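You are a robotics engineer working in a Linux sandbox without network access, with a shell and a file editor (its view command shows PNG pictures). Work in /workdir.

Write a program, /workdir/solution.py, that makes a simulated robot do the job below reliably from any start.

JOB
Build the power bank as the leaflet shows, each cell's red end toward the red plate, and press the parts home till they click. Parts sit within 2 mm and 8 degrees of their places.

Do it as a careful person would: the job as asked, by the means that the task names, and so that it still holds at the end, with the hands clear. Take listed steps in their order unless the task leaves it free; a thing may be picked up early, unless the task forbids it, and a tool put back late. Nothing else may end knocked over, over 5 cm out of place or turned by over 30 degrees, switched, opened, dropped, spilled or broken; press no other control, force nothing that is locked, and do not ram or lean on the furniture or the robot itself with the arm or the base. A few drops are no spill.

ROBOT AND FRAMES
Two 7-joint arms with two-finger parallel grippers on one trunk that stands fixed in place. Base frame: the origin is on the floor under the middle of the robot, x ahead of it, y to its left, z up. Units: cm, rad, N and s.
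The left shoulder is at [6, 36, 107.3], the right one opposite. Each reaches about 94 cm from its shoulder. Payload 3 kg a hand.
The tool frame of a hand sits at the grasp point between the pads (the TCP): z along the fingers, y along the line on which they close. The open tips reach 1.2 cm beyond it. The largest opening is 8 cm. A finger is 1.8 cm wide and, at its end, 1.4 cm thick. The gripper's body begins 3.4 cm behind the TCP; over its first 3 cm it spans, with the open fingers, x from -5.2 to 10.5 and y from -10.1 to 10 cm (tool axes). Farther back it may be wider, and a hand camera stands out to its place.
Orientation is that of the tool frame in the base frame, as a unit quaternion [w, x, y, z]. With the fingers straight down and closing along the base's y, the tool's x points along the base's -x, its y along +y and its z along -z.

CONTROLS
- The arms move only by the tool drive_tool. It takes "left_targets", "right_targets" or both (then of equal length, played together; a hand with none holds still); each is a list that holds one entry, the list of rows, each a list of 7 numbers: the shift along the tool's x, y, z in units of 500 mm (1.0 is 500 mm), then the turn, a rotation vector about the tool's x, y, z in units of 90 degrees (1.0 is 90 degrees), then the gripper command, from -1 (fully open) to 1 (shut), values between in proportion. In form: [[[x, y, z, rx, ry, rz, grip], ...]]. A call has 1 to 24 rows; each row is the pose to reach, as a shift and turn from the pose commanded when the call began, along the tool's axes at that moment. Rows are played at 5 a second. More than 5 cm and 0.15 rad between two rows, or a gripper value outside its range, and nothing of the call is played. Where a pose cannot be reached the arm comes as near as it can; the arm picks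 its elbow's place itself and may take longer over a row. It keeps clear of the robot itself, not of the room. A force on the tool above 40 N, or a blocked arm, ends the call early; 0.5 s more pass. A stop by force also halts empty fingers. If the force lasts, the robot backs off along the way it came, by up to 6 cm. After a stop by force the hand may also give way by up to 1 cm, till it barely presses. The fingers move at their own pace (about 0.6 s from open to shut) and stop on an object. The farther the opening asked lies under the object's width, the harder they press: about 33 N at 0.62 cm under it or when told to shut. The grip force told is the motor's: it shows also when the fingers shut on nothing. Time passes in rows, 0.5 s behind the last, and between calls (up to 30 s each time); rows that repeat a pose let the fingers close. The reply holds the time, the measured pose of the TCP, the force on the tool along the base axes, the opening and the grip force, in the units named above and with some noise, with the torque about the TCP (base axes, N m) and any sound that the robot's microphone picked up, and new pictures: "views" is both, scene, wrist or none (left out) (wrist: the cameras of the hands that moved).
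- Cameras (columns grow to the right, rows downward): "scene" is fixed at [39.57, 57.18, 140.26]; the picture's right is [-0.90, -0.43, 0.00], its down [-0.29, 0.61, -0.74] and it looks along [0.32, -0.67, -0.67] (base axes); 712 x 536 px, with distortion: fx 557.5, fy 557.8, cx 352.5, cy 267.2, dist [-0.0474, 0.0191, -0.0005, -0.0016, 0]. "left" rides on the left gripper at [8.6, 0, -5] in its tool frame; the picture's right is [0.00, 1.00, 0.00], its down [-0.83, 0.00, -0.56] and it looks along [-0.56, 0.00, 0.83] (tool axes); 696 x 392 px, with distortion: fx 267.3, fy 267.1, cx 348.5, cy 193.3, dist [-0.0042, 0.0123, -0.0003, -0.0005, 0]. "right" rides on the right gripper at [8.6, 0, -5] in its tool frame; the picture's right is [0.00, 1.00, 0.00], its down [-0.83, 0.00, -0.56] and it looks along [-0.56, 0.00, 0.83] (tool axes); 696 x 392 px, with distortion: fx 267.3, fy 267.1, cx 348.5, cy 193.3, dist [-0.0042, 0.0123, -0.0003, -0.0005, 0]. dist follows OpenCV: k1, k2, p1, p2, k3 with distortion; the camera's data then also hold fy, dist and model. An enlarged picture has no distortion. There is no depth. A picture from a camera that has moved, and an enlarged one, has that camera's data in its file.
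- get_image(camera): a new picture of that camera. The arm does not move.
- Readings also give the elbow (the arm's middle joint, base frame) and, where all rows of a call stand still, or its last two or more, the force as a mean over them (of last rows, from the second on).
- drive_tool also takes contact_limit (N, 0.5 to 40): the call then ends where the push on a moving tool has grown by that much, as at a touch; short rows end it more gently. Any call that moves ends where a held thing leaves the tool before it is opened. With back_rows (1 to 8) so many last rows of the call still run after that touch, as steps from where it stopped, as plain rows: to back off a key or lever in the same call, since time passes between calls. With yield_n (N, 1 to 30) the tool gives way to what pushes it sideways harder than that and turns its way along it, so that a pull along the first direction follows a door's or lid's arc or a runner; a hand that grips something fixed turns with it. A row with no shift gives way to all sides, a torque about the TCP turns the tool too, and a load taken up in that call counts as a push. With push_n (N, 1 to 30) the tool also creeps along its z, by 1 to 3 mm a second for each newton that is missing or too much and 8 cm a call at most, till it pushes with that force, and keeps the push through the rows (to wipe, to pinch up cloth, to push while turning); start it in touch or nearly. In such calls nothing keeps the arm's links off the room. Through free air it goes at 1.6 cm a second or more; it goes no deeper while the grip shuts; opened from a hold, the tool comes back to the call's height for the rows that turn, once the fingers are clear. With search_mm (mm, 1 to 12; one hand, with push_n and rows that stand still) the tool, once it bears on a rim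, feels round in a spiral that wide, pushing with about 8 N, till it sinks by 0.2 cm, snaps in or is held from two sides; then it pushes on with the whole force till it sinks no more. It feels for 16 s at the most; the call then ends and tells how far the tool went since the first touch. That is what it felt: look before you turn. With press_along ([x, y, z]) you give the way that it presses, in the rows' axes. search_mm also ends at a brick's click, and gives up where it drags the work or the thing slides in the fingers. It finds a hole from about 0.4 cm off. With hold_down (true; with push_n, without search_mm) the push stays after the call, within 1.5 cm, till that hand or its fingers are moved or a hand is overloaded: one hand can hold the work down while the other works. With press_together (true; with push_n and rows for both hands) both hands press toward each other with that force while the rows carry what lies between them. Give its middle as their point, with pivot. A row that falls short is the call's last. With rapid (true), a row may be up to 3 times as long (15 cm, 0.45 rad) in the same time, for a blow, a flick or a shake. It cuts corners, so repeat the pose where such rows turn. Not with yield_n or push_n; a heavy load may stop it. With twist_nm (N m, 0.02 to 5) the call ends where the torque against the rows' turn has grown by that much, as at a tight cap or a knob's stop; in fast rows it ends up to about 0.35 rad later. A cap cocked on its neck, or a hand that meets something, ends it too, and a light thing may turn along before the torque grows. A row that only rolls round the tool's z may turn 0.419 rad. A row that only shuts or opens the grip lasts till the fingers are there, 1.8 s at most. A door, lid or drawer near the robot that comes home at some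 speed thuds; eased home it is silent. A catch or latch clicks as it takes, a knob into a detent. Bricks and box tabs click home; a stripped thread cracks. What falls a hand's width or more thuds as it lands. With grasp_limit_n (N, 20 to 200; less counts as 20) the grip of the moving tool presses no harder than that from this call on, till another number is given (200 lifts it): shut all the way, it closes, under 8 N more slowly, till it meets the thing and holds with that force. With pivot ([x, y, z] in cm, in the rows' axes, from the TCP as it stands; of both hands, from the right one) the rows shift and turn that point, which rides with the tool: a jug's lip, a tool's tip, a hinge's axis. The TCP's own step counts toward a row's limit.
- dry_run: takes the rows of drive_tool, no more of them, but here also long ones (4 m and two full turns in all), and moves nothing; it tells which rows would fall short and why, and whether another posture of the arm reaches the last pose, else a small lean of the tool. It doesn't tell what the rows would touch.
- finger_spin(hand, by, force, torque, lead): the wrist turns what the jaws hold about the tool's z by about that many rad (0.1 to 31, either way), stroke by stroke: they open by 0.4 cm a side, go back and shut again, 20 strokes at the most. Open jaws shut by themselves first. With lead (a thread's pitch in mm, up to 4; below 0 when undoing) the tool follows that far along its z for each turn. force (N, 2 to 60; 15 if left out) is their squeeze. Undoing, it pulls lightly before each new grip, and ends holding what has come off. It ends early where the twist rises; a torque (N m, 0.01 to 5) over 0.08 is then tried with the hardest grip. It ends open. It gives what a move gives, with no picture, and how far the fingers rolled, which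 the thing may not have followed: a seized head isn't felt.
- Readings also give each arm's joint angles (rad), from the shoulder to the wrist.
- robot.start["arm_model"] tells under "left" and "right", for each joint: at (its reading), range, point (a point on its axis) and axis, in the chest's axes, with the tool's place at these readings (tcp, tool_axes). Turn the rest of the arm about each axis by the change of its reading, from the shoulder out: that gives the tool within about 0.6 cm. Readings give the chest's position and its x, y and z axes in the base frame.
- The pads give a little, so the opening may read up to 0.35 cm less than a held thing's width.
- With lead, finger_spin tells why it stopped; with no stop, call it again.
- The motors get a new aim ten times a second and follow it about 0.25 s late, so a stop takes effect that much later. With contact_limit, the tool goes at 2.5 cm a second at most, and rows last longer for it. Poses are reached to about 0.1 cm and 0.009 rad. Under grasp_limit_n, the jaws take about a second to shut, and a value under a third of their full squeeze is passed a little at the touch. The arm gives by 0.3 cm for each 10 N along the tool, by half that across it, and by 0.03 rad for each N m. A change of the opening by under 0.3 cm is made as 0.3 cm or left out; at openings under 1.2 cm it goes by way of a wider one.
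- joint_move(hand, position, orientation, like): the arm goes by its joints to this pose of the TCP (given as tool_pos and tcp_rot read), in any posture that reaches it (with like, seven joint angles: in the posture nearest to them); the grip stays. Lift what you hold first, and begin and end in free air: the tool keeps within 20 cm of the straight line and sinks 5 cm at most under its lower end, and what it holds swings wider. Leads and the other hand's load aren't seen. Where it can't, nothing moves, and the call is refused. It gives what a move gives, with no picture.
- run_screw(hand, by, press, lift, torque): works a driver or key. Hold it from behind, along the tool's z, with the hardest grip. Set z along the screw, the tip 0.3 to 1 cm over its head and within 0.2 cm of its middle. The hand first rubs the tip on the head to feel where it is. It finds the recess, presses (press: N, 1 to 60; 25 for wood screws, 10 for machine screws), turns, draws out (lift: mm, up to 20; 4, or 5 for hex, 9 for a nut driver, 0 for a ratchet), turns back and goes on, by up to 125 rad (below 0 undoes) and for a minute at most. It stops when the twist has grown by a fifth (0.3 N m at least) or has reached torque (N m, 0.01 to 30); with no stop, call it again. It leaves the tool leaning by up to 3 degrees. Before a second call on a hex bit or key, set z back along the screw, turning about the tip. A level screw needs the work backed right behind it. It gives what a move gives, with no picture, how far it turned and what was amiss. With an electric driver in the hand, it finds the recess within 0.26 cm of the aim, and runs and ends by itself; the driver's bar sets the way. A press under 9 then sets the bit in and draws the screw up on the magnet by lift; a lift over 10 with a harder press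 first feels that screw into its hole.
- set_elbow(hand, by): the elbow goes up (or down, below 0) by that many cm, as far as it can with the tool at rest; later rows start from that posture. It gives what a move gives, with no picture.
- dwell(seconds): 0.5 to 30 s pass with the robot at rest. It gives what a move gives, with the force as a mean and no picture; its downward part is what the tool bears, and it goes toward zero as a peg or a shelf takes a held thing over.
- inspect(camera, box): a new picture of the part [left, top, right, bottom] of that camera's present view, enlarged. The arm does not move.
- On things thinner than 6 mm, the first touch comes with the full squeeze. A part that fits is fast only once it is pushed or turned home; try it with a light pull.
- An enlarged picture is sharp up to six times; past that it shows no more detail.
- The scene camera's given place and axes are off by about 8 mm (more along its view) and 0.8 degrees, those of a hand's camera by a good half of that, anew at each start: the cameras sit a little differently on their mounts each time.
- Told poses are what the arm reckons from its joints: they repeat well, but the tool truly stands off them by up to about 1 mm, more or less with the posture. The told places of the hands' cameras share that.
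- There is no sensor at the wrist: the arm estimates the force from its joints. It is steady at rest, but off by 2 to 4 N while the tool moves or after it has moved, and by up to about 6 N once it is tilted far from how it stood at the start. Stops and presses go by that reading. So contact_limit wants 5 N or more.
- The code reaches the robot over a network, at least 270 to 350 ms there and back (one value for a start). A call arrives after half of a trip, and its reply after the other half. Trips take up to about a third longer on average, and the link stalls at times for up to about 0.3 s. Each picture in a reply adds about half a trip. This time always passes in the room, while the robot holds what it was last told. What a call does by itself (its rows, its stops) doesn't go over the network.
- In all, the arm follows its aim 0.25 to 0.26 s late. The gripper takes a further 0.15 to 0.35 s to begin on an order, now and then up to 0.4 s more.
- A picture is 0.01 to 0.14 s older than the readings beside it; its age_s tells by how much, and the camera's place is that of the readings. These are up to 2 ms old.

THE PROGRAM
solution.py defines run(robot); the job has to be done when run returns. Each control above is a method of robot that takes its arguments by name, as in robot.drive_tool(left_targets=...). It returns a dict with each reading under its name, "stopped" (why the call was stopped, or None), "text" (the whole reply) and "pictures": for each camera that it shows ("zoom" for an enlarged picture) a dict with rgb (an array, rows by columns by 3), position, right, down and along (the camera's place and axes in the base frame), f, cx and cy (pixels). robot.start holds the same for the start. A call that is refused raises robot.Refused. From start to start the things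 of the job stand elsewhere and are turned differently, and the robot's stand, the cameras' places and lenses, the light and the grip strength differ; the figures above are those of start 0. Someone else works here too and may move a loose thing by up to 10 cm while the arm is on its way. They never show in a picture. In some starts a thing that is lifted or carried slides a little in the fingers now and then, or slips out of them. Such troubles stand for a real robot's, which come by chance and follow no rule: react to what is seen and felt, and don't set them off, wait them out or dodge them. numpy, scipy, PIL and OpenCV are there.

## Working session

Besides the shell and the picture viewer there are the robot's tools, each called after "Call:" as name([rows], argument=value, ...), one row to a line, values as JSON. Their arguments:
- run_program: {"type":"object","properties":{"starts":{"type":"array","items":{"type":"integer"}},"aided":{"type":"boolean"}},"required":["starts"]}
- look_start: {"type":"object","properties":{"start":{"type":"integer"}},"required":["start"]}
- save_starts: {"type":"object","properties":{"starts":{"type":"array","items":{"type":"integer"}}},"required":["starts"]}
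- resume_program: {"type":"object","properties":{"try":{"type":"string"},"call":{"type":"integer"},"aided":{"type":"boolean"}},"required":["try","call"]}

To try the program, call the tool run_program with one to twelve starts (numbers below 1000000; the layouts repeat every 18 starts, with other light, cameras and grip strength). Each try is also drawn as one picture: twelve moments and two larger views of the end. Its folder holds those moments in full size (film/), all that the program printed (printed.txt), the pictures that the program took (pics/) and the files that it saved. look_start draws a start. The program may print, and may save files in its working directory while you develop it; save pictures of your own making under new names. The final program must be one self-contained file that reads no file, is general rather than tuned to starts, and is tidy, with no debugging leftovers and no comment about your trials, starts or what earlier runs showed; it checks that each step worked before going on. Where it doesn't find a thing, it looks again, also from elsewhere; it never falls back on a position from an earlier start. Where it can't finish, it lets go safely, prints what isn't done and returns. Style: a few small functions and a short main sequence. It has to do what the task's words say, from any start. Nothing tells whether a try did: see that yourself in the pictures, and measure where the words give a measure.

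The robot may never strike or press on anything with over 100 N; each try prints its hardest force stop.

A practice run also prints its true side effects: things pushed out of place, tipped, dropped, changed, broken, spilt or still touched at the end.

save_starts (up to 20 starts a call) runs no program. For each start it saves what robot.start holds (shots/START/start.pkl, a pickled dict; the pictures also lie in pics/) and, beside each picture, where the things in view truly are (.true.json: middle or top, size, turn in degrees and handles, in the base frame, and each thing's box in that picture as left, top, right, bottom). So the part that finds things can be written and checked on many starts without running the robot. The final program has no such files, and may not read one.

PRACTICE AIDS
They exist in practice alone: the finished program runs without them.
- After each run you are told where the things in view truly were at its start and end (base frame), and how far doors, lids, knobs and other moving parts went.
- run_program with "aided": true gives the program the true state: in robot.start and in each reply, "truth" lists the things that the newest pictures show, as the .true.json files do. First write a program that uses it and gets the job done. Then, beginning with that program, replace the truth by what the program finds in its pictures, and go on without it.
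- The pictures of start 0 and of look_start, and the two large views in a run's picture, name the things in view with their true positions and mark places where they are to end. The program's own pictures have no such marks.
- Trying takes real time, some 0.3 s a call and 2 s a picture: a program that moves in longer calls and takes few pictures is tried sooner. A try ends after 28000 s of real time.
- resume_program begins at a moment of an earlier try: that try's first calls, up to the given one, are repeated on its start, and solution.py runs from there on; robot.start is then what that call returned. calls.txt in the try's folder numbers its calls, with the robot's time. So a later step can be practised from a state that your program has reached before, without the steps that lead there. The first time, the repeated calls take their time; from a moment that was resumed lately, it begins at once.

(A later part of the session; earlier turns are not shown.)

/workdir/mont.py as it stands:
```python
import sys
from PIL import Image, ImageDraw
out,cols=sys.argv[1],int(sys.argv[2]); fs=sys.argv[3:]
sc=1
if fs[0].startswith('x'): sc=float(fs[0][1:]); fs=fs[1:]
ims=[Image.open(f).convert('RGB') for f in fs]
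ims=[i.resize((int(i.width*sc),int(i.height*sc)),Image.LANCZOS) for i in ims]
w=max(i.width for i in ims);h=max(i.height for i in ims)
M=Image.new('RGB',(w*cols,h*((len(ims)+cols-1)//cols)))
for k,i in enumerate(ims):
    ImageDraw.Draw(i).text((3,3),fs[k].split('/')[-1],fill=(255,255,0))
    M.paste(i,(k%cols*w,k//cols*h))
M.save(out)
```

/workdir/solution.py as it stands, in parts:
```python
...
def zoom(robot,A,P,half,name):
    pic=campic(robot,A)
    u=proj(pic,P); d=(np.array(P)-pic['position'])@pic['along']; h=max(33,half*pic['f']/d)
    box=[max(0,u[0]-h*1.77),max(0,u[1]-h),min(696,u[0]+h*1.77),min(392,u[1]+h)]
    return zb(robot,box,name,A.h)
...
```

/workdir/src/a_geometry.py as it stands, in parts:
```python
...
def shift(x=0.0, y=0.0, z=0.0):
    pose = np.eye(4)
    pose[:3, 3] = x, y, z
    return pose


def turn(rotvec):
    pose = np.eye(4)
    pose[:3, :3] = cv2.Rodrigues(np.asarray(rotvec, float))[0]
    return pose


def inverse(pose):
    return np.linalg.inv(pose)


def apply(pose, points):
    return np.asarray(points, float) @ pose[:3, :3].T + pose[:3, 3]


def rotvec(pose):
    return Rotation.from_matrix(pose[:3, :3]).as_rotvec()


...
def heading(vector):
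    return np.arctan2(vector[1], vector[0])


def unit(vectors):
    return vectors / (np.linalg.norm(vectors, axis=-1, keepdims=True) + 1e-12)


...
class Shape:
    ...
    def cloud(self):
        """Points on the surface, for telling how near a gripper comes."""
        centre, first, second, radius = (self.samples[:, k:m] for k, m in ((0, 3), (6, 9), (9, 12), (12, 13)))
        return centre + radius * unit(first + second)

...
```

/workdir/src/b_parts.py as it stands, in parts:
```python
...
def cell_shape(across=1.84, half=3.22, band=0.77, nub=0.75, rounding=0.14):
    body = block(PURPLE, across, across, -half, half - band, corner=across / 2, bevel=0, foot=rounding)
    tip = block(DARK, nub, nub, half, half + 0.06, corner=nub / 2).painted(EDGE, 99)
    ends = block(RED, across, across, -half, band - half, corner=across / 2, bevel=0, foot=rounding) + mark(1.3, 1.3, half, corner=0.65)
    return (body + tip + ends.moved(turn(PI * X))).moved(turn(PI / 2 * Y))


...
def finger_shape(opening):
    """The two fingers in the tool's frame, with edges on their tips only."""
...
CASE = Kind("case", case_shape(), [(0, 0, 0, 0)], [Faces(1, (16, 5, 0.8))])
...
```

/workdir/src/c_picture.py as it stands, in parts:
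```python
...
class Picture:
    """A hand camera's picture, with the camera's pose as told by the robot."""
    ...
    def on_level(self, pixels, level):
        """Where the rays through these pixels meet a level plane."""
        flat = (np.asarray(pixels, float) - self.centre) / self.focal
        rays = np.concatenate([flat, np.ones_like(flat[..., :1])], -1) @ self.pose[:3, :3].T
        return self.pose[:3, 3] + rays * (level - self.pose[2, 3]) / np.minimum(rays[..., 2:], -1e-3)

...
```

```bash
cd /workdir && sed -i 's|return (body + tip + ends.moved(turn(PI \* X))).moved(turn(PI / 2 \* Y))|return (body + tip + ends.moved(turn(PI * X))).moved(shift(-0.03) @ turn(PI / 2 * Y))|' src/b_parts.py && cat > src/d_arm.py <<'EOF'


# ---------------------------------------------------------------- arms

DOWN = turn(PI * Y)
MOUNT = shift(8.6, 0, -5.1) @ turn(-0.6 * Y) @ turn(PI / 2 * Z)
FRAME = np.array([696, 390])


class Trouble(Exception):
    """A step did not work as planned."""


class Arm:
    def __init__(self, robot, name, side):
        self.robot, self.name, self.side, self.reply = robot, name, side, robot.start
        self.shoulder = np.add(robot.start["chest position"], (6, 36 * side, 0))
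        self.lens = Picture(robot.get_image(camera=name)["pictures"][name])
        self.correction = np.eye(4)
        self.opening = float(self.read("finger_gap"))

    def read(self, key):
        return np.array(self.reply[f"{self.name}_{key}"], float)

    def pose(self):
        pose = shift(*self.read("tool_pos"))
        pose[:3, :3] = Rotation.from_quat(np.roll(self.read("tcp_rot"), -1)).as_matrix()
        return pose

    def bearing(self, point):
        return heading(point - self.shoulder)

    def numbers(self, pose):
        """Position, lean from the vertical, and yaw within the wrist's range."""
        lean = unit(np.cross(-Z, pose[:3, 2])) * np.arccos(np.clip(-pose[2, 2], -1, 1))
        middle = self.bearing(apply(pose, -20 * Z)) - 0.785 * self.side
        yaw = heading((turn(-lean) @ pose @ DOWN)[:3, 0])
        return np.r_[pose[:3, 3], lean, middle + (yaw - middle + PI) % (2 * PI) - PI]

    def strain(self, pose):
        """How awkward a pose is for the arm; infinite beyond its reach."""
        flange = apply(pose, -20.7 * Z) - self.shoulder
        span = np.hypot(flange @ pose[:3, 2], np.linalg.norm(np.cross(flange, pose[:3, 2])) - 8.8)
        roll = abs(self.numbers(pose)[6] - heading(flange) + 0.785 * self.side)
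        if not 23 < span < 70.3 or roll > 2.6:
            return np.inf
        return max(span - 62, 0, 34 - span) ** 2 / 20 + 0.2 * roll + 4 * max(roll - 2.1, 0)

    def line(self, start, goal, step=4.5):
        """Poses from start to goal, a row apart, slower toward both ends."""
        first, change = self.numbers(start), self.numbers(goal) - self.numbers(start)
        rows = max(np.linalg.norm(change[:3]) / step, (np.linalg.norm(change[3:6]) + abs(change[6])) / 0.145)
        shares = np.cumsum([0.5, *[1] * int(rows), 0.5, 0.15])
        return [shift(*at[:3]) @ turn(at[3:6]) @ turn(at[6] * Z) @ DOWN for at in first + np.outer(shares / shares[-1], change)]

    def targets(self, start, poses):
        steps = inverse(start) @ np.array(poses)
        rows = [np.r_[step[:3, 3] / 50, rotvec(step) / (PI / 2), np.clip(1 - self.opening / 4, -1, 1)].tolist() for step in steps]
        return {self.name + "_targets": [rows]}

    def play(self, poses, rest=2, **options):
        """Drives through the poses and rests for some rows; tells whether it was stopped on the way."""
        poses = [self.pose()] + poses + poses[-1:] * rest
        for first in range(0, len(poses) - 1, 20):
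            self.reply = self.robot.drive_tool(**self.targets(poses[first], poses[first + 1:first + 21]), **options)
            if "out of reach" in self.reply["text"]:
                raise Trouble(f"the {self.name} arm fell short")
            if self.reply["stopped"]:
                return True
        return False

    def move(self, goal, step=4.5, rest=2, **options):
        return self.play(self.line(self.pose(), goal, step), rest, **options)

    def grip(self, opening):
        self.opening = opening
        self.play([self.pose()], rest=3)
        return self.read("finger_gap")

    def looking_at(self, point, distance, yaw, slant):
        """The tool's pose at which the camera looks at the point, slanted that much from the vertical."""
        camera = shift(*point) @ turn(yaw * Z) @ turn((PI - slant) * Y) @ turn(PI / 2 * Z) @ shift(z=-distance)
        return camera @ inverse(MOUNT)

    def photo(self, points, least_zoom=1.0):
        """An enlarged picture of these points, joined from several where one would be too coarse."""
        pixels = np.clip(self.lens.pixels(apply(inverse(self.pose() @ MOUNT @ self.correction), points)), 0, FRAME)
        middle, extent = (pixels.max(0) + pixels.min(0)) / 2, np.ptp(pixels, axis=0) + 20
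        size = np.round(FRAME / np.clip(min(FRAME / extent), least_zoom, 6))
        tiles = []
        for offset in itertools.product(*map(spread, extent, 0.94 * size)):
            corner = np.clip(np.round(middle + offset - size / 2), 0, FRAME - size)
            tiles.append(self.robot.inspect(camera=self.name, box=[int(v) for v in (*corner, *corner + size)])["pictures"]["zoom"])
        return Picture(mosaic(tiles), self.correction)
EOF
cat >> src/c_picture.py <<'EOF'


def mosaic(tiles):
    """Joins enlargements that were taken from one place at one zoom."""
    centres = np.array([[tile["cx"], tile["cy"]] for tile in tiles])
    corners = np.round(centres.max(0) - centres).astype(int)
    rgb = np.zeros((*corners.max(0)[::-1] + tiles[0]["rgb"].shape[:2], 3), np.uint8)
    for tile, (left, top) in zip(tiles, corners):
        rgb[top:top + tile["rgb"].shape[0], left:left + tile["rgb"].shape[1]] = tile["rgb"]
    return {**tiles[-1], "rgb": rgb, "cx": centres[:, 0].max(), "cy": centres[:, 1].max()}
EOF
cat > collect.py <<'EOF'

import json,time
def keep(name,pic,arm):
    cv2.imwrite(name+'.png',np.clip(pic.rgb+.5,0,255).astype(np.uint8)[:,:,::-1])
    T=pic.told
    json.dump(dict(position=T[:3,3].tolist(),right=T[:3,0].tolist(),down=T[:3,1].tolist(),along=T[:3,2].tolist(),f=pic.focal[0],fy=pic.focal[1],cx=pic.centre[0],cy=pic.centre[1],tool=arm.pose().tolist(),gap=float(arm.read('finger_gap'))),open(name+'.json','w'))
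def run(robot):
    t0=time.time()
    case=[t for t in robot.start['truth'] if 'case' in t['name']][0]
    C=shift(*case['centre'])@turn(Z*np.radians(case['yaw']))
    arms=[Arm(robot,'left',1),Arm(robot,'right',-1)]
    home=lambda a:shift(36,48*a.side,106)@DOWN
    for a in arms: a.move(home(a))
    for a in arms:
        for k,(x,d,sl) in enumerate(((52,39,.18),(76,39,.38))):
            t=time.time(); ts=a.reply['time_s']
            a.move(a.looking_at((x,18*a.side,74),d,0,sl),rest=4)
            print('move real',round(time.time()-t,2),'sim',round(a.reply['time_s']-ts,1),a.read('joint angles'))
            a.lens.pose=a.pose()@MOUNT
            t=time.time()
            keep(f'{a.name}_s{k}',a.photo(a.lens.on_level([[100,10],[596,280]],74),2.5),a)
            keep(f'{a.name}_w{k}',a.photo(a.lens.on_level([[0,0],[696,390]],74)),a)
            print('5 photos real',round(time.time()-t,2))
        a.opening=8
        for k,d in enumerate((36,20)):
            a.move(a.looking_at(C[:3,3],d,a.bearing(C[:3,3]),.7)@turn(-Y*.1),rest=5)
            keep(f'{a.name}_c{k}',a.photo(apply(C,CASE.cloud)),a)
        a.grip(2.5); a.grip(2.5)
        keep(f'{a.name}_f',a.photo(apply(a.pose(),finger_shape(2.5).cloud())),a)
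        a.opening=8
        a.move(home(a))
    print('real',time.time()-t0)
EOF
cat src/[a-d]_*.py collect.py > solution.py
```

```text
(no output)
```

Call:
run_program(starts=[36,37], aided=true)

```text
start 36: the program ran to its end; ended at 68 s after 48 calls; force stops 0; side effects: none; picture: runs/010_start36/film.png
truly, at the start (base frame, cm): power bank case middle [68.9, -12.4, 74.8], turned -95.0 degrees; minus plate middle [79.4, 13.7, 75.8], turned -96.0 degrees; plus plate middle [78.9, 9.5, 75.8], turned -96.0 degrees; minus plate middle [78.4, 5.3, 75.8], turned -96.0 degrees; cell cradle middle [80.3, -15.5, 74.9], turned 29.0 degrees; lithium cell middle [60.9, 25.6, 75.3], turned -127.0 degrees; lithium cell middle [53.8, 2.7, 75.3], turned 166.0 degrees; cell cradle middle [60.3, -14.8, 74.9], turned -79.0 degrees; lithium cell middle [88.9, 11.7, 75.3], turned 21.0 degrees; lithium cell middle [62.3, -2.2, 75.3], turned 29.0 degrees; control board middle [68.5, -27.6, 76.1], turned -98.0 degrees; cell clamp middle [85.8, -5.2, 75.0], turned 86.0 degrees; cell clamp middle [79.5, -3.6, 75.0], turned -156.0 degrees; charge meter middle [84.3, -33.6, 75.3], turned -8.0 degrees; switch block middle [82.4, -37.2, 75.3], turned -114.0 degrees; power bank lid middle [50.5, -21.1, 75.3], turned -108.0 degrees
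truly, at the end (base frame, cm): power bank case middle [68.9, -12.4, 74.8], turned -95.0 degrees; minus plate middle [79.4, 13.7, 75.8], turned -96.0 degrees; plus plate middle [78.9, 9.5, 75.8], turned -96.0 degrees; minus plate middle [78.4, 5.3, 75.8], turned -96.0 degrees; cell cradle middle [80.3, -15.5, 74.9], turned 29.0 degrees; lithium cell middle [60.9, 25.6, 75.3], turned -127.0 degrees; lithium cell middle [53.8, 2.7, 75.3], turned 166.0 degrees; cell cradle middle [60.3, -14.8, 74.9], turned -79.0 degrees; lithium cell middle [88.9, 11.7, 75.3], turned 21.0 degrees; lithium cell middle [62.3, -2.2, 75.3], turned 29.0 degrees; control board middle [68.5, -27.6, 76.1], turned -98.0 degrees; cell clamp middle [85.8, -5.2, 75.0], turned 86.0 degrees; cell clamp middle [79.5, -3.6, 75.0], turned -156.0 degrees; charge meter middle [84.3, -33.6, 75.3], turned -8.0 degrees; switch block middle [82.4, -37.2, 75.3], turned -114.0 degrees; power bank lid middle [50.5, -21.1, 75.3], turned -108.0 degrees
move real 1.66 sim 6.6 [0.154 0.075 0.182 2.009 0.119 1.456 0.298]
5 photos real 3.27
move real 1.28 sim 6.4 [ 0.155  0.497  0.138  1.438 -0.003  1.421  0.286]
5 photos real 3.34
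move real 1.68 sim 34.9 [0.119 0.077 0.215 2.007 0.117 1.459 0.3  ]
5 photos real 3.24
move real 1.25 sim 6.3 [ 0.129  0.497  0.171  1.438 -0.017  1.424  0.293]
5 photos real 3.22
real 39.2206335067749

start 37: the program ran to its end; ended at 70 s after 48 calls; force stops 0; side effects: none; picture: runs/010_start37/film.png
truly, at the start (base frame, cm): power bank case middle [69.6, -3.8, 75.0], turned -92.0 degrees; minus plate middle [79.2, 20.3, 75.9], turned -96.0 degrees; plus plate middle [78.8, 16.2, 75.9], turned -96.0 degrees; minus plate middle [78.3, 12.0, 75.9], turned -96.0 degrees; cell cradle middle [60.8, -0.2, 75.1], turned -16.0 degrees; lithium cell middle [77.1, 0.7, 75.5], turned -78.0 degrees; lithium cell middle [80.7, 32.5, 75.5], turned -105.0 degrees; cell cradle middle [53.5, -0.7, 75.1], turned 177.0 degrees; lithium cell middle [56.3, 29.5, 75.5], turned 18.0 degrees; lithium cell middle [65.3, 28.8, 75.5], turned -99.0 degrees; control board middle [61.9, -19.0, 76.2], turned -93.0 degrees; cell clamp middle [84.9, 8.6, 75.1], turned 179.0 degrees; cell clamp middle [79.4, -10.9, 75.1], turned 14.0 degrees; charge meter middle [51.2, 6.5, 75.2], turned -176.0 degrees; switch block middle [62.0, -6.2, 75.1], turned 85.0 degrees; power bank lid middle [49.4, -17.8, 75.5], turned 89.0 degrees
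truly, at the end (base frame, cm): power bank case middle [69.6, -3.8, 75.0], turned -92.0 degrees; minus plate middle [79.2, 20.3, 75.9], turned -96.0 degrees; plus plate middle [78.8, 16.2, 75.9], turned -96.0 degrees; minus plate middle [78.3, 12.0, 75.9], turned -96.0 degrees; cell cradle middle [60.8, -0.2, 75.1], turned -16.0 degrees; lithium cell middle [77.1, 0.7, 75.5], turned -78.0 degrees; lithium cell middle [80.7, 32.5, 75.5], turned -105.0 degrees; cell cradle middle [53.5, -0.7, 75.1], turned 177.0 degrees; lithium cell middle [56.3, 29.5, 75.5], turned 18.0 degrees; lithium cell middle [65.3, 28.8, 75.5], turned -99.0 degrees; control board middle [61.9, -19.0, 76.2], turned -93.0 degrees; cell clamp middle [84.9, 8.6, 75.1], turned 179.0 degrees; cell clamp middle [79.4, -10.9, 75.1], turned 14.0 degrees; charge meter middle [51.2, 6.5, 75.2], turned -176.0 degrees; switch block middle [62.0, -6.2, 75.1], turned 85.0 degrees; power bank lid middle [49.4, -17.8, 75.5], turned 89.0 degrees
move real 1.66 sim 6.7 [0.227 0.075 0.103 2.007 0.126 1.457 0.297]
5 photos real 3.36
move real 1.17 sim 6.6 [0.209 0.496 0.068 1.435 0.028 1.428 0.267]
5 photos real 3.55
move real 1.62 sim 34.8 [0.12  0.075 0.213 2.011 0.12  1.456 0.293]
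5 photos real 3.34
move real 1.26 sim 6.7 [ 0.131  0.501  0.168  1.433 -0.019  1.429  0.295]
5 photos real 3.31
real 39.56314253807068
```

```bash
cd /workdir; ls runs; cat runs/*_start36/printed.txt; cd runs/*_start36; python3 ../../mont.py ../../pics/p1.png 3 x0.5 left_s0.png left_s1.png left_w1.png right_s0.png right_s1.png right_w1.png left_c0.png right_c1.png left_f.png
```

```text
002_start1
003_start4
004_start4
005_start1
006_start4
008_start4
009_start4
010_start36
010_start37
move real 1.66 sim 6.6 [0.154 0.075 0.182 2.009 0.119 1.456 0.298]
5 photos real 3.27
move real 1.28 sim 6.4 [ 0.155  0.497  0.138  1.438 -0.003  1.421  0.286]
5 photos real 3.34
move real 1.68 sim 34.9 [0.119 0.077 0.215 2.007 0.117 1.459 0.3  ]
5 photos real 3.24
move real 1.25 sim 6.3 [ 0.129  0.497  0.171  1.438 -0.017  1.424  0.293]
5 photos real 3.22
real 39.2206335067749
```

View /workdir/pics/p1.png

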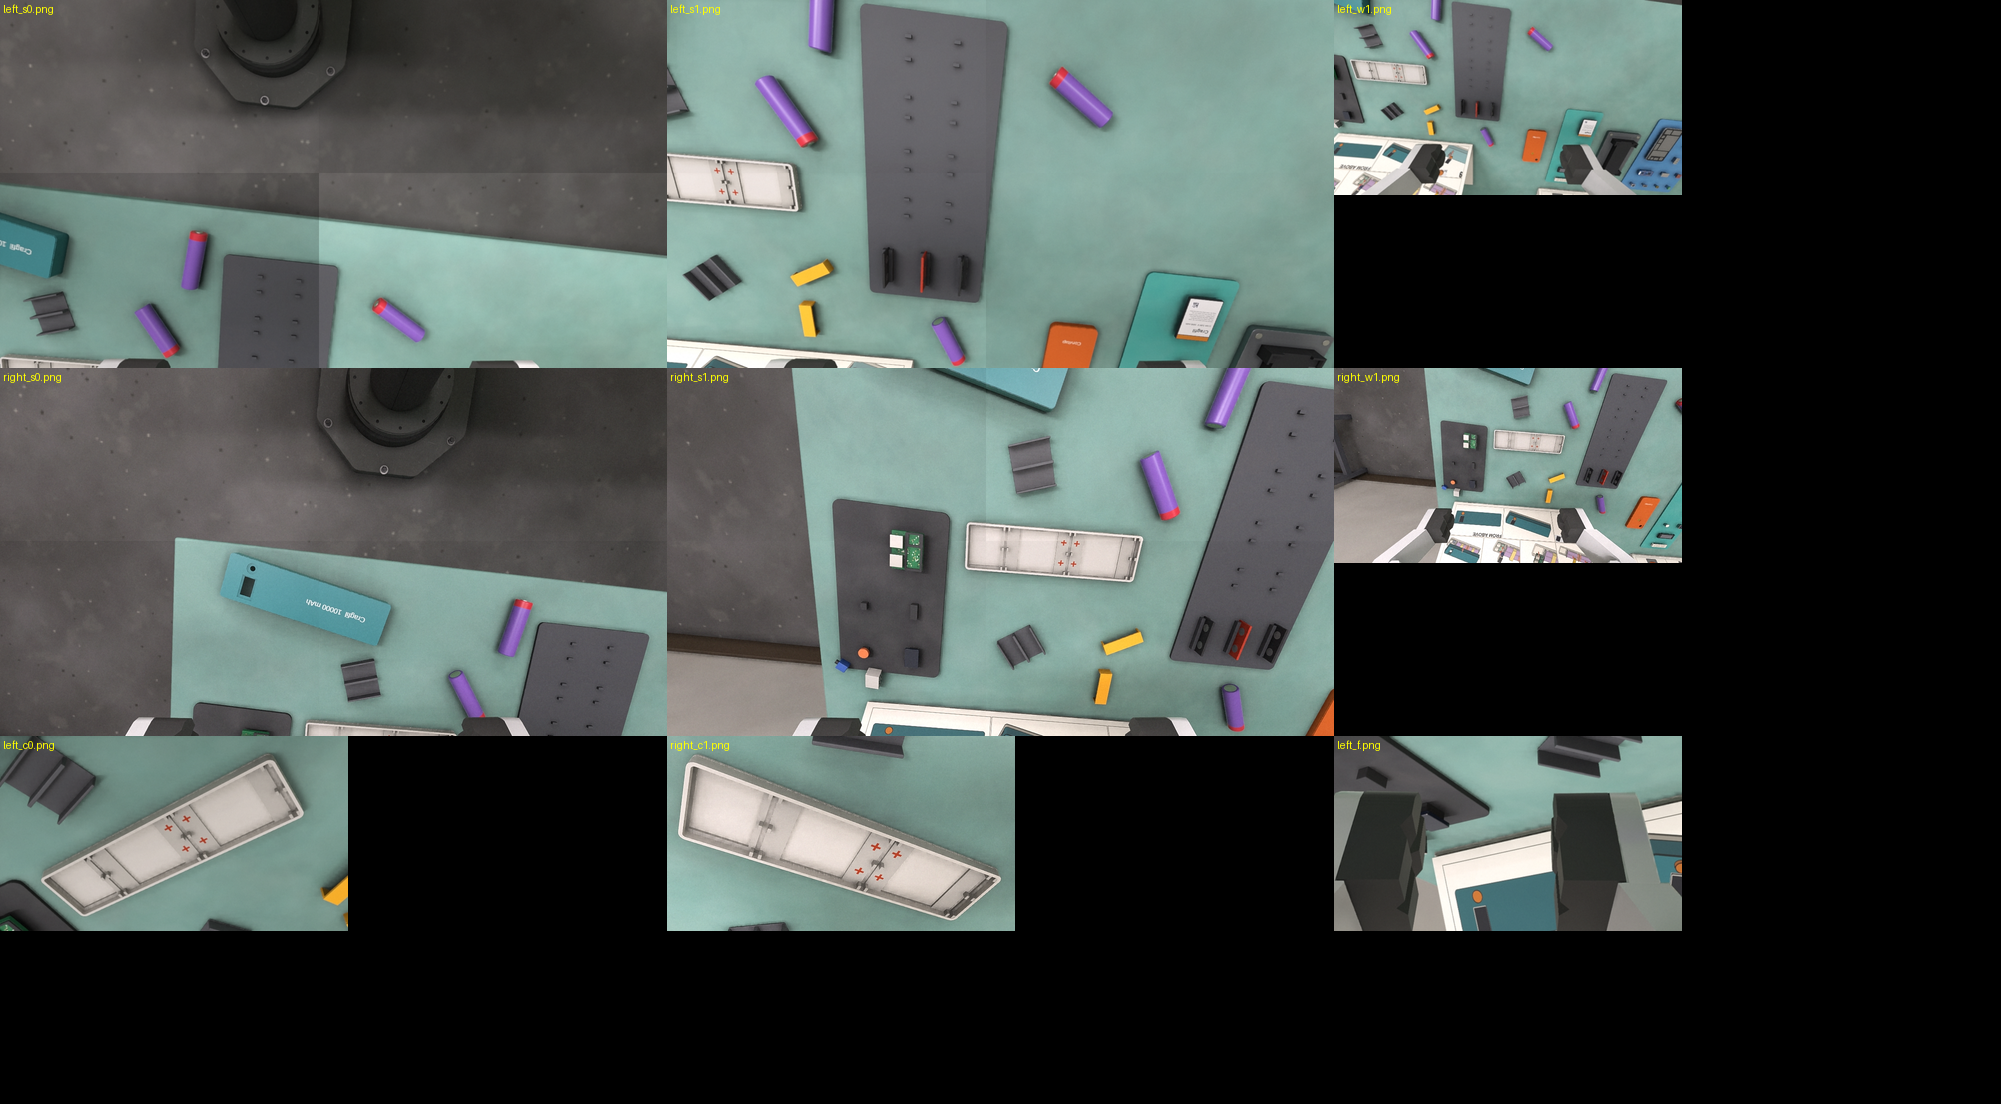

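```bash
cd /workdir && python3 - <<'EOF'
s=open('src/c_picture.py').read()
s=s[:s.index('def mosaic')]+'''def mosaic(tiles):
    """Joins enlargements that were taken from one place at one zoom, and evens out their brightness."""
    centres = np.array([[tile["cx"], tile["cy"]] for tile in tiles])
    corners = np.round(centres.max(0) - centres).astype(int)
    rgb = np.zeros((*corners.max(0)[::-1] + tiles[0]["rgb"].shape[:2], 3), np.float32)
    for tile, (left, top) in zip(tiles, corners):
        place = rgb[top:top + tile["rgb"].shape[0], left:left + tile["rgb"].shape[1]]
        gain = np.sqrt((place.sum() + 1) / (tile["rgb"][place > 0].sum() + 1))
        rgb /= gain
        place[:] = tile["rgb"] * gain
    return {**tiles[-1], "rgb": rgb, "cx": centres[:, 0].max(), "cy": centres[:, 1].max()}
'''
open('src/c_picture.py','w').write(s)
s=open('collect.py').read()
s=s.replace("print('move real'","0 and print('move real'").replace("print('5 photos","0 and print('5 photos").replace("    C=shift(*case","    json.dump(robot.start['truth'],open('truth.json','w'))\n    C=shift(*case")
open('collect.py','w').write(s)
EOF
cat src/[a-d]_*.py collect.py > solution.py
```

```text
(no output)
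```

Call:
run_program(starts=[38,39,40,41,42,43,44,45,46], aided=true)

```text
start 38: the program ran to its end; ended at 68 s after 48 calls; force stops 0; side effects: none; picture: runs/011_start38/film.png
truly, at the start (base frame, cm): power bank case middle [59.7, -0.3, 75.2], turned 103.0 degrees; minus plate middle [68.5, 24.0, 76.2], turned -84.0 degrees; plus plate middle [68.9, 19.8, 76.2], turned -84.0 degrees; minus plate middle [69.3, 15.7, 76.2], turned -84.0 degrees; cell cradle middle [77.4, -3.0, 75.3], turned -75.0 degrees; lithium cell middle [49.3, 33.1, 75.7], turned 72.0 degrees; lithium cell middle [61.2, 31.9, 75.7], turned -41.0 degrees; cell cradle middle [51.5, 1.8, 75.3], turned 6.0 degrees; lithium cell middle [60.7, 24.6, 76.1], turned -25.0 degrees; lithium cell middle [47.9, 9.0, 75.9], turned 63.0 degrees; control board middle [60.1, -18.9, 76.5], turned -83.0 degrees; cell clamp middle [77.2, 7.6, 75.4], turned 21.0 degrees; cell clamp middle [70.4, -0.5, 75.4], turned -147.0 degrees; charge meter middle [67.5, -6.1, 75.5], turned 13.0 degrees; switch block middle [79.0, -23.6, 75.3], turned -165.0 degrees; power bank lid middle [49.4, -13.9, 75.7], turned -75.0 degrees
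truly, at the end (base frame, cm): power bank case middle [59.7, -0.3, 75.2], turned 103.0 degrees; minus plate middle [68.5, 24.0, 76.2], turned -84.0 degrees; plus plate middle [68.9, 19.8, 76.2], turned -84.0 degrees; minus plate middle [69.3, 15.7, 76.2], turned -84.0 degrees; cell cradle middle [77.4, -3.0, 75.3], turned -75.0 degrees; lithium cell middle [49.3, 33.1, 75.7], turned 72.0 degrees; lithium cell middle [61.2, 31.9, 75.7], turned -41.0 degrees; cell cradle middle [51.5, 1.8, 75.3], turned 6.0 degrees; lithium cell middle [60.7, 24.6, 76.1], turned -25.0 degrees; lithium cell middle [47.9, 9.0, 75.9], turned 63.0 degrees; control board middle [60.1, -18.9, 76.5], turned -83.0 degrees; cell clamp middle [77.2, 7.6, 75.4], turned 21.0 degrees; cell clamp middle [70.4, -0.5, 75.4], turned -147.0 degrees; charge meter middle [67.5, -6.1, 75.5], turned 13.0 degrees; switch block middle [79.0, -23.6, 75.3], turned -165.0 degrees; power bank lid middle [49.4, -13.9, 75.7], turned -75.0 degrees
real 42.2689905166626

start 39: the program ran to its end; ended at 67 s after 48 calls; force stops 0; side effects: none; picture: runs/011_start39/film.png
truly, at the start (base frame, cm): power bank case middle [55.4, 0.8, 75.1], turned -109.0 degrees; minus plate middle [64.7, 26.4, 76.0], turned -95.0 degrees; plus plate middle [64.4, 22.2, 76.0], turned -95.0 degrees; minus plate middle [64.0, 18.0, 76.0], turned -95.0 degrees; cell cradle middle [77.8, 27.2, 75.2], turned 158.0 degrees; lithium cell middle [42.6, 29.8, 76.0], turned 100.0 degrees; lithium cell middle [48.1, 14.6, 75.8], turned 75.0 degrees; cell cradle middle [45.4, 5.7, 75.2], turned 45.0 degrees; lithium cell middle [63.8, 33.5, 75.6], turned 25.0 degrees; lithium cell middle [68.0, 7.2,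 75.6], turned 86.0 degrees; control board middle [48.1, -15.1, 76.3], turned -95.0 degrees; cell clamp middle [57.3, 35.8, 75.2], turned -6.0 degrees; cell clamp middle [64.6, -4.1, 75.2], turned -74.0 degrees; charge meter middle [63.7, -17.3, 75.7], turned 8.0 degrees; switch block middle [60.6, -23.6, 75.6], turned 178.0 degrees; power bank lid middle [39.4, -11.1, 75.6], turned -91.0 degrees
truly, at the end (base frame, cm): power bank case middle [55.4, 0.8, 75.1], turned -109.0 degrees; minus plate middle [64.7, 26.4, 76.0], turned -95.0 degrees; plus plate middle [64.4, 22.2, 76.0], turned -95.0 degrees; minus plate middle [64.0, 18.0, 76.0], turned -95.0 degrees; cell cradle middle [77.8, 27.2, 75.2], turned 158.0 degrees; lithium cell middle [48.1, 14.6, 75.8], turned 75.0 degrees; cell cradle middle [45.4, 5.7, 75.2], turned 45.0 degrees; lithium cell middle [63.8, 33.5, 75.6], turned 25.0 degrees; lithium cell middle [68.0, 7.2, 75.6], turned 86.0 degrees; control board middle [48.1, -15.1, 76.3], turned -95.0 degrees; cell clamp middle [57.3, 35.8, 75.2], turned -6.0 degrees; cell clamp middle [64.6, -4.1, 75.2], turned -74.0 degrees; charge meter middle [63.7, -17.3, 75.7], turned 8.0 degrees; switch block middle [60.6, -23.6, 75.6], turned 178.0 degrees; power bank lid middle [39.4, -11.1, 75.6], turned -91.0 degrees; meter window middle [60.9, -15.5, 75.9], turned -95.0 degrees
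real 42.613327980041504

start 40: the program ran to its end; ended at 68 s after 48 calls; force stops 0; side effects: none; picture: runs/011_start40/film.png
truly, at the start (base frame, cm): power bank case middle [56.2, 4.3, 75.3], turned 3.0 degrees; minus plate middle [57.3, 22.3, 76.3], turned -86.0 degrees; plus plate middle [57.7, 18.1, 76.3], turned -86.0 degrees; minus plate middle [58.0, 13.9, 76.3], turned -86.0 degrees; cell cradle middle [52.7, -7.2, 75.5], turned -114.0 degrees; lithium cell middle [31.3, 20.1, 76.1], turned 43.0 degrees; lithium cell middle [54.8, 32.5, 75.8], turned 94.0 degrees; cell cradle middle [43.7, -12.4, 75.5], turned -61.0 degrees; lithium cell middle [36.5, 12.6, 76.2], turned 3.0 degrees; lithium cell middle [52.0, 23.4, 76.2], turned -73.0 degrees; control board middle [48.4, -21.3, 76.6], turned -83.0 degrees; cell clamp middle [39.9, -5.1, 75.5], turned -24.0 degrees; cell clamp middle [59.6, -6.5, 75.5], turned 43.0 degrees; charge meter middle [64.6, -7.1, 75.6], turned 97.0 degrees; switch block middle [43.4, 3.7, 75.4], turned 84.0 degrees; power bank lid middle [36.8, -19.3, 75.8], turned -83.0 degrees
truly, at the end (base frame, cm): power bank case middle [56.2, 4.3, 75.3], turned 3.0 degrees; minus plate middle [57.3, 22.3, 76.3], turned -86.0 degrees; plus plate middle [57.7, 18.1, 76.3], turned -86.0 degrees; minus plate middle [58.0, 13.9, 76.3], turned -86.0 degrees; cell cradle middle [52.7, -7.2, 75.5], turned -114.0 degrees; lithium cell middle [31.3, 20.1, 76.1], turned 43.0 degrees; lithium cell middle [54.8, 32.5, 75.8], turned 94.0 degrees; cell cradle middle [43.7, -12.4, 75.5], turned -61.0 degrees; lithium cell middle [36.5, 12.6, 76.2], turned 3.0 degrees; lithium cell middle [52.0, 23.4, 76.2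], turned -73.0 degrees; control board middle [48.4, -21.3, 76.6], turned -83.0 degrees; cell clamp middle [39.9, -5.1, 75.5], turned -24.0 degrees; cell clamp middle [59.6, -6.5, 75.5], turned 43.0 degrees; charge meter middle [64.6, -7.1, 75.6], turned 97.0 degrees; switch block middle [43.4, 3.7, 75.4], turned 84.0 degrees; power bank lid middle [36.8, -19.3, 75.8], turned -83.0 degrees
real 43.35079550743103

start 41: the program ran to its end; ended at 65 s after 48 calls; force stops 0; side effects: none; picture: runs/011_start41/film.png
truly, at the start (base frame, cm): power bank case middle [62.3, 3.0, 73.8], turned -86.0 degrees; minus plate middle [68.0, 26.9, 74.8], turned -87.0 degrees; plus plate middle [68.2, 22.7, 74.8], turned -87.0 degrees; minus plate middle [68.5, 18.5, 74.8], turned -87.0 degrees; cell cradle middle [52.3, 3.4, 73.9], turned -35.0 degrees; lithium cell middle [72.6, 11.9, 74.3], turned 49.0 degrees; lithium cell middle [55.1, 17.2, 74.7], turned -32.0 degrees; cell cradle middle [54.7, -6.2, 73.9], turned -32.0 degrees; lithium cell middle [66.2, 37.1, 74.3], turned -53.0 degrees; lithium cell middle [48.4, 28.0, 74.7], turned 109.0 degrees; control board middle [60.5, -14.2, 75.1], turned -83.0 degrees; cell clamp middle [75.2, -4.7, 74.0], turned 105.0 degrees; cell clamp middle [69.7, 3.4, 74.0], turned 49.0 degrees; charge meter middle [59.9, -8.5, 74.1], turned 78.0 degrees; switch block middle [76.1, 3.1, 73.9], turned -79.0 degrees; power bank lid middle [46.4, -16.0, 74.3], turned -87.0 degrees
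truly, at the end (base frame, cm): power bank case middle [62.3, 3.0, 73.8], turned -86.0 degrees; minus plate middle [68.0, 26.9, 74.8], turned -87.0 degrees; plus plate middle [68.2, 22.7, 74.8], turned -87.0 degrees; minus plate middle [68.5, 18.5, 74.8], turned -87.0 degrees; cell cradle middle [52.3, 3.4, 73.9], turned -35.0 degrees; lithium cell middle [72.6, 11.9, 74.3], turned 49.0 degrees; lithium cell middle [55.1, 17.2, 74.7], turned -32.0 degrees; cell cradle middle [54.7, -6.2, 73.9], turned -32.0 degrees; lithium cell middle [66.2, 37.1, 74.3], turned -53.0 degrees; lithium cell middle [48.4, 28.0, 74.7], turned 109.0 degrees; control board middle [60.5, -14.2, 75.1], turned -83.0 degrees; cell clamp middle [75.2, -4.7, 74.0], turned 105.0 degrees; cell clamp middle [69.7, 3.4, 74.0], turned 49.0 degrees; charge meter middle [59.9, -8.5, 74.1], turned 78.0 degrees; switch block middle [76.1, 3.1, 73.9], turned -79.0 degrees; power bank lid middle [46.4, -16.0, 74.3], turned -87.0 degrees
real 41.80029559135437

start 42: the program ran to its end; ended at 67 s after 48 calls; force stops 0; side effects: none; picture: runs/011_start42/film.png
truly, at the start (base frame, cm): power bank case middle [58.9, 1.7, 73.6], turned -89.0 degrees; minus plate middle [67.7, 26.1, 74.6], turned -86.0 degrees; plus plate middle [68.0, 21.9, 74.6], turned -86.0 degrees; minus plate middle [68.2, 17.7, 74.6], turned -86.0 degrees; cell cradle middle [46.6, 6.0, 73.8], turned -90.0 degrees; lithium cell middle [44.5, 26.2, 74.5], turned 96.0 degrees; lithium cell middle [57.1, 36.7, 74.1], turned -15.0 degrees; cell cradle middle [70.2, 8.6, 73.8], turned 167.0 degrees; lithium cell middle [67.6, 36.8, 74.1], turned 6.0 degrees; lithium cell middle [53.6, 30.9, 74.1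], turned -31.0 degrees; control board middle [57.9, -14.3, 74.9], turned -88.0 degrees; cell clamp middle [71.3, -1.9, 73.8], turned 96.0 degrees; cell clamp middle [66.9, 2.9, 73.8], turned -90.0 degrees; charge meter middle [71.2, -3.8, 74.3], turned -83.0 degrees; switch block middle [52.6, 6.4, 73.7], turned 6.0 degrees; power bank lid middle [46.4, -12.7, 74.1], turned -80.0 degrees
truly, at the end (base frame, cm): power bank case middle [58.9, 1.7, 73.6], turned -89.0 degrees; minus plate middle [67.7, 26.1, 74.6], turned -86.0 degrees; plus plate middle [68.0, 21.9, 74.6], turned -86.0 degrees; minus plate middle [68.2, 17.7, 74.6], turned -86.0 degrees; cell cradle middle [46.6, 6.0, 73.8], turned -90.0 degrees; lithium cell middle [44.5, 26.2, 74.5], turned 96.0 degrees; lithium cell middle [57.1, 36.7, 74.1], turned -15.0 degrees; cell cradle middle [70.2, 8.6, 73.8], turned 167.0 degrees; lithium cell middle [67.6, 36.8, 74.1], turned 6.0 degrees; lithium cell middle [53.6, 30.9, 74.1], turned -31.0 degrees; control board middle [57.9, -14.3, 74.9], turned -88.0 degrees; cell clamp middle [71.3, -1.9, 73.8], turned 96.0 degrees; cell clamp middle [66.9, 2.9, 73.8], turned -90.0 degrees; charge meter middle [71.2, -3.8, 74.3], turned -83.0 degrees; switch block middle [52.6, 6.4, 73.7], turned 6.0 degrees; power bank lid middle [46.4, -12.7, 74.1], turned -80.0 degrees
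real 42.77674627304077

start 43: the program ran to its end; ended at 67 s after 48 calls; force stops 0; side effects: none; picture: runs/011_start43/film.png
truly, at the start (base frame, cm): power bank case middle [60.5, -6.1, 75.1], turned -95.0 degrees; minus plate middle [67.5, 18.1, 76.1], turned -92.0 degrees; plus plate middle [67.4, 13.9, 76.1], turned -92.0 degrees; minus plate middle [67.3, 9.7, 76.1], turned -92.0 degrees; cell cradle middle [51.2, -1.4, 75.3], turned 83.0 degrees; lithium cell middle [63.9, 24.6, 75.7], turned -150.0 degrees; lithium cell middle [70.4, 1.1, 75.7], turned 147.0 degrees; cell cradle middle [67.5, -6.5, 75.3], turned -110.0 degrees; lithium cell middle [56.5, 25.5, 75.7], turned 4.0 degrees; lithium cell middle [47.7, 14.8, 76.1], turned 153.0 degrees; control board middle [55.5, -23.1, 76.4], turned -100.0 degrees; cell clamp middle [74.0, -9.0, 75.3], turned 95.0 degrees; cell clamp middle [74.5, -15.8, 75.3], turned 158.0 degrees; charge meter middle [56.5, -1.1, 75.4], turned -91.0 degrees; switch block middle [58.2, -30.5, 75.6], turned -29.0 degrees; power bank lid middle [45.2, -14.8, 75.7], turned -82.0 degrees
truly, at the end (base frame, cm): power bank case middle [60.5, -6.1, 75.1], turned -95.0 degrees; minus plate middle [67.5, 18.1, 76.1], turned -92.0 degrees; plus plate middle [67.4, 13.9, 76.1], turned -92.0 degrees; minus plate middle [67.3, 9.7, 76.1], turned -92.0 degrees; cell cradle middle [51.2, -1.4, 75.3], turned 83.0 degrees; lithium cell middle [63.9, 24.6, 75.7], turned -150.0 degrees; lithium cell middle [70.4, 1.1, 75.7], turned 147.0 degrees; cell cradle middle [67.5, -6.5, 75.3], turned -110.0 degrees; lithium cell middle [56.5, 25.5, 75.7], turned 4.0 degrees; lithium cell middle [47.7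, 14.8, 76.1], turned 153.0 degrees; control board middle [55.5, -23.1, 76.4], turned -100.0 degrees; cell clamp middle [74.0, -9.0, 75.3], turned 95.0 degrees; cell clamp middle [74.5, -15.8, 75.3], turned 158.0 degrees; charge meter middle [56.5, -1.1, 75.4], turned -91.0 degrees; switch block middle [58.2, -30.5, 75.6], turned -29.0 degrees; power bank lid middle [45.2, -14.8, 75.7], turned -82.0 degrees
real 42.525368213653564

start 44: the program ran to its end; ended at 66 s after 48 calls; force stops 0; side effects: none; picture: runs/011_start44/film.png
truly, at the start (base frame, cm): power bank case middle [52.5, 10.9, 73.5], turned -93.0 degrees; minus plate middle [57.7, 34.1, 74.5], turned -88.0 degrees; plus plate middle [57.9, 29.9, 74.5], turned -88.0 degrees; minus plate middle [58.0, 25.7, 74.5], turned -88.0 degrees; cell cradle middle [63.0, 3.6, 73.6], turned 0.0 degrees; lithium cell middle [60.4, 43.1, 74.0], turned 7.0 degrees; lithium cell middle [64.2, 18.2, 74.0], turned -123.0 degrees; cell cradle middle [41.9, 7.5, 73.6], turned -91.0 degrees; lithium cell middle [51.8, 45.8, 74.0], turned -78.0 degrees; lithium cell middle [36.0, 16.6, 74.0], turned 146.0 degrees; control board middle [50.5, -5.1, 74.8], turned -86.0 degrees; cell clamp middle [67.9, 6.9, 73.7], turned 169.0 degrees; cell clamp middle [61.2, 11.0, 73.7], turned -64.0 degrees; charge meter middle [54.3, -16.3, 73.8], turned -94.0 degrees; switch block middle [40.6, 7.3, 74.1], turned 0.0 degrees; power bank lid middle [37.6, -6.8, 74.0], turned -96.0 degrees
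truly, at the end (base frame, cm): power bank case middle [52.5, 10.9, 73.5], turned -93.0 degrees; minus plate middle [57.7, 34.1, 74.5], turned -88.0 degrees; plus plate middle [57.9, 29.9, 74.5], turned -88.0 degrees; minus plate middle [58.0, 25.7, 74.5], turned -88.0 degrees; cell cradle middle [63.0, 3.6, 73.6], turned 0.0 degrees; lithium cell middle [60.4, 43.1, 74.0], turned 7.0 degrees; lithium cell middle [64.2, 18.2, 74.0], turned -123.0 degrees; cell cradle middle [41.9, 7.5, 73.6], turned -91.0 degrees; lithium cell middle [51.8, 45.8, 74.0], turned -78.0 degrees; lithium cell middle [36.0, 16.6, 74.0], turned 146.0 degrees; control board middle [50.5, -5.1, 74.8], turned -86.0 degrees; cell clamp middle [67.9, 6.9, 73.7], turned 169.0 degrees; cell clamp middle [61.2, 11.0, 73.7], turned -64.0 degrees; charge meter middle [54.3, -16.3, 73.8], turned -94.0 degrees; switch block middle [40.6, 7.3, 74.1], turned 0.0 degrees; power bank lid middle [37.6, -6.8, 74.0], turned -96.0 degrees
real 42.63537621498108

start 45: the program ran to its end; ended at 67 s after 48 calls; force stops 0; side effects: none; picture: runs/011_start45/film.png
truly, at the start (base frame, cm): power bank case middle [60.4, -14.7, 74.5], turned -95.0 degrees; minus plate middle [71.8, 10.2, 75.5], turned -95.0 degrees; plus plate middle [71.4, 6.0, 75.5], turned -95.0 degrees; minus plate middle [71.1, 1.8, 75.5], turned -95.0 degrees; cell cradle middle [53.6, -4.6, 74.6], turned 128.0 degrees; lithium cell middle [70.8, 17.8, 75.0], turned -63.0 degrees; lithium cell middle [55.5, 22.4, 75.0], turned 64.0 degrees; cell cradle middle [72.0, -18.1, 74.6], turned 90.0 degrees; lithium cell middle [80.5, 12.6, 75.0], turned 63.0 degrees; lithium cell middle [61.2, 16.0, 75.2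], turned 106.0 degrees; control board middle [56.8, -31.3, 75.8], turned -92.0 degrees; cell clamp middle [69.4, -6.0, 74.7], turned -11.0 degrees; cell clamp middle [51.8, -13.2, 74.7], turned -110.0 degrees; charge meter middle [69.9, -12.7, 74.8], turned 86.0 degrees; switch block middle [73.9, -10.8, 74.6], turned 135.0 degrees; power bank lid middle [46.5, -27.0, 75.0], turned -109.0 degrees
truly, at the end (base frame, cm): power bank case middle [60.4, -14.7, 74.5], turned -95.0 degrees; minus plate middle [71.8, 10.2, 75.5], turned -95.0 degrees; plus plate middle [71.4, 6.0, 75.5], turned -95.0 degrees; minus plate middle [71.1, 1.8, 75.5], turned -95.0 degrees; cell cradle middle [53.6, -4.6, 74.6], turned 128.0 degrees; lithium cell middle [70.8, 17.8, 75.0], turned -63.0 degrees; lithium cell middle [55.5, 22.4, 75.0], turned 64.0 degrees; cell cradle middle [72.0, -18.1, 74.6], turned 90.0 degrees; lithium cell middle [80.5, 12.6, 75.0], turned 63.0 degrees; lithium cell middle [61.2, 16.0, 75.2], turned 106.0 degrees; control board middle [56.8, -31.3, 75.8], turned -92.0 degrees; cell clamp middle [69.4, -6.0, 74.7], turned -11.0 degrees; cell clamp middle [51.8, -13.2, 74.7], turned -110.0 degrees; charge meter middle [69.9, -12.7, 74.8], turned 86.0 degrees; switch block middle [73.9, -10.8, 74.6], turned 135.0 degrees; power bank lid middle [46.5, -27.0, 75.0], turned -109.0 degrees
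real 42.565733671188354

start 46: the program ran to its end; ended at 66 s after 48 calls; force stops 0; side effects: none; picture: runs/011_start46/film.png
truly, at the start (base frame, cm): power bank case middle [53.3, 9.2, 75.2], turned 177.0 degrees; minus plate middle [62.7, 25.0, 76.1], turned -88.0 degrees; plus plate middle [62.8, 20.8, 76.1], turned -88.0 degrees; minus plate middle [62.9, 16.6, 76.1], turned -88.0 degrees; cell cradle middle [61.4, -5.0, 75.3], turned 120.0 degrees; lithium cell middle [47.4, -1.3, 75.7], turned -86.0 degrees; lithium cell middle [45.8, 26.7, 76.1], turned 109.0 degrees; cell cradle middle [53.3, -3.4, 75.3], turned -28.0 degrees; lithium cell middle [71.5, 28.4, 75.7], turned -93.0 degrees; lithium cell middle [37.4, 28.7, 75.9], turned 108.0 degrees; control board middle [52.5, -16.0, 76.4], turned -88.0 degrees; cell clamp middle [68.9, 8.3, 75.3], turned -102.0 degrees; cell clamp middle [61.3, 34.9, 75.3], turned -37.0 degrees; charge meter middle [55.5, 2.5, 75.4], turned -169.0 degrees; switch block middle [68.9, 11.9, 75.3], turned 70.0 degrees; power bank lid middle [41.6, -14.8, 75.7], turned 91.0 degrees
truly, at the end (base frame, cm): power bank case middle [53.3, 9.2, 75.2], turned 177.0 degrees; minus plate middle [62.7, 25.0, 76.1], turned -88.0 degrees; plus plate middle [62.8, 20.8, 76.1], turned -88.0 degrees; minus plate middle [62.9, 16.6, 76.1], turned -88.0 degrees; cell cradle middle [61.4, -5.0, 75.3], turned 120.0 degrees; lithium cell middle [47.4, -1.3, 75.7], turned -86.0 degrees; lithium cell middle [45.8, 26.7, 76.1], turned 109.0 degrees; cell cradle middle [53.3, -3.4, 75.3], turned -28.0 degrees; lithium cell middle [71.5, 28.4, 75.7], turned -93.0 degrees; lithium cell middle [37.4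, 28.7, 75.9], turned 108.0 degrees; control board middle [52.5, -16.0, 76.4], turned -88.0 degrees; cell clamp middle [68.9, 8.3, 75.3], turned -102.0 degrees; cell clamp middle [61.3, 34.9, 75.3], turned -37.0 degrees; charge meter middle [55.5, 2.5, 75.4], turned -169.0 degrees; switch block middle [68.9, 11.9, 75.3], turned 70.0 degrees; power bank lid middle [41.6, -14.8, 75.7], turned 91.0 degrees
real 41.879087924957275
```

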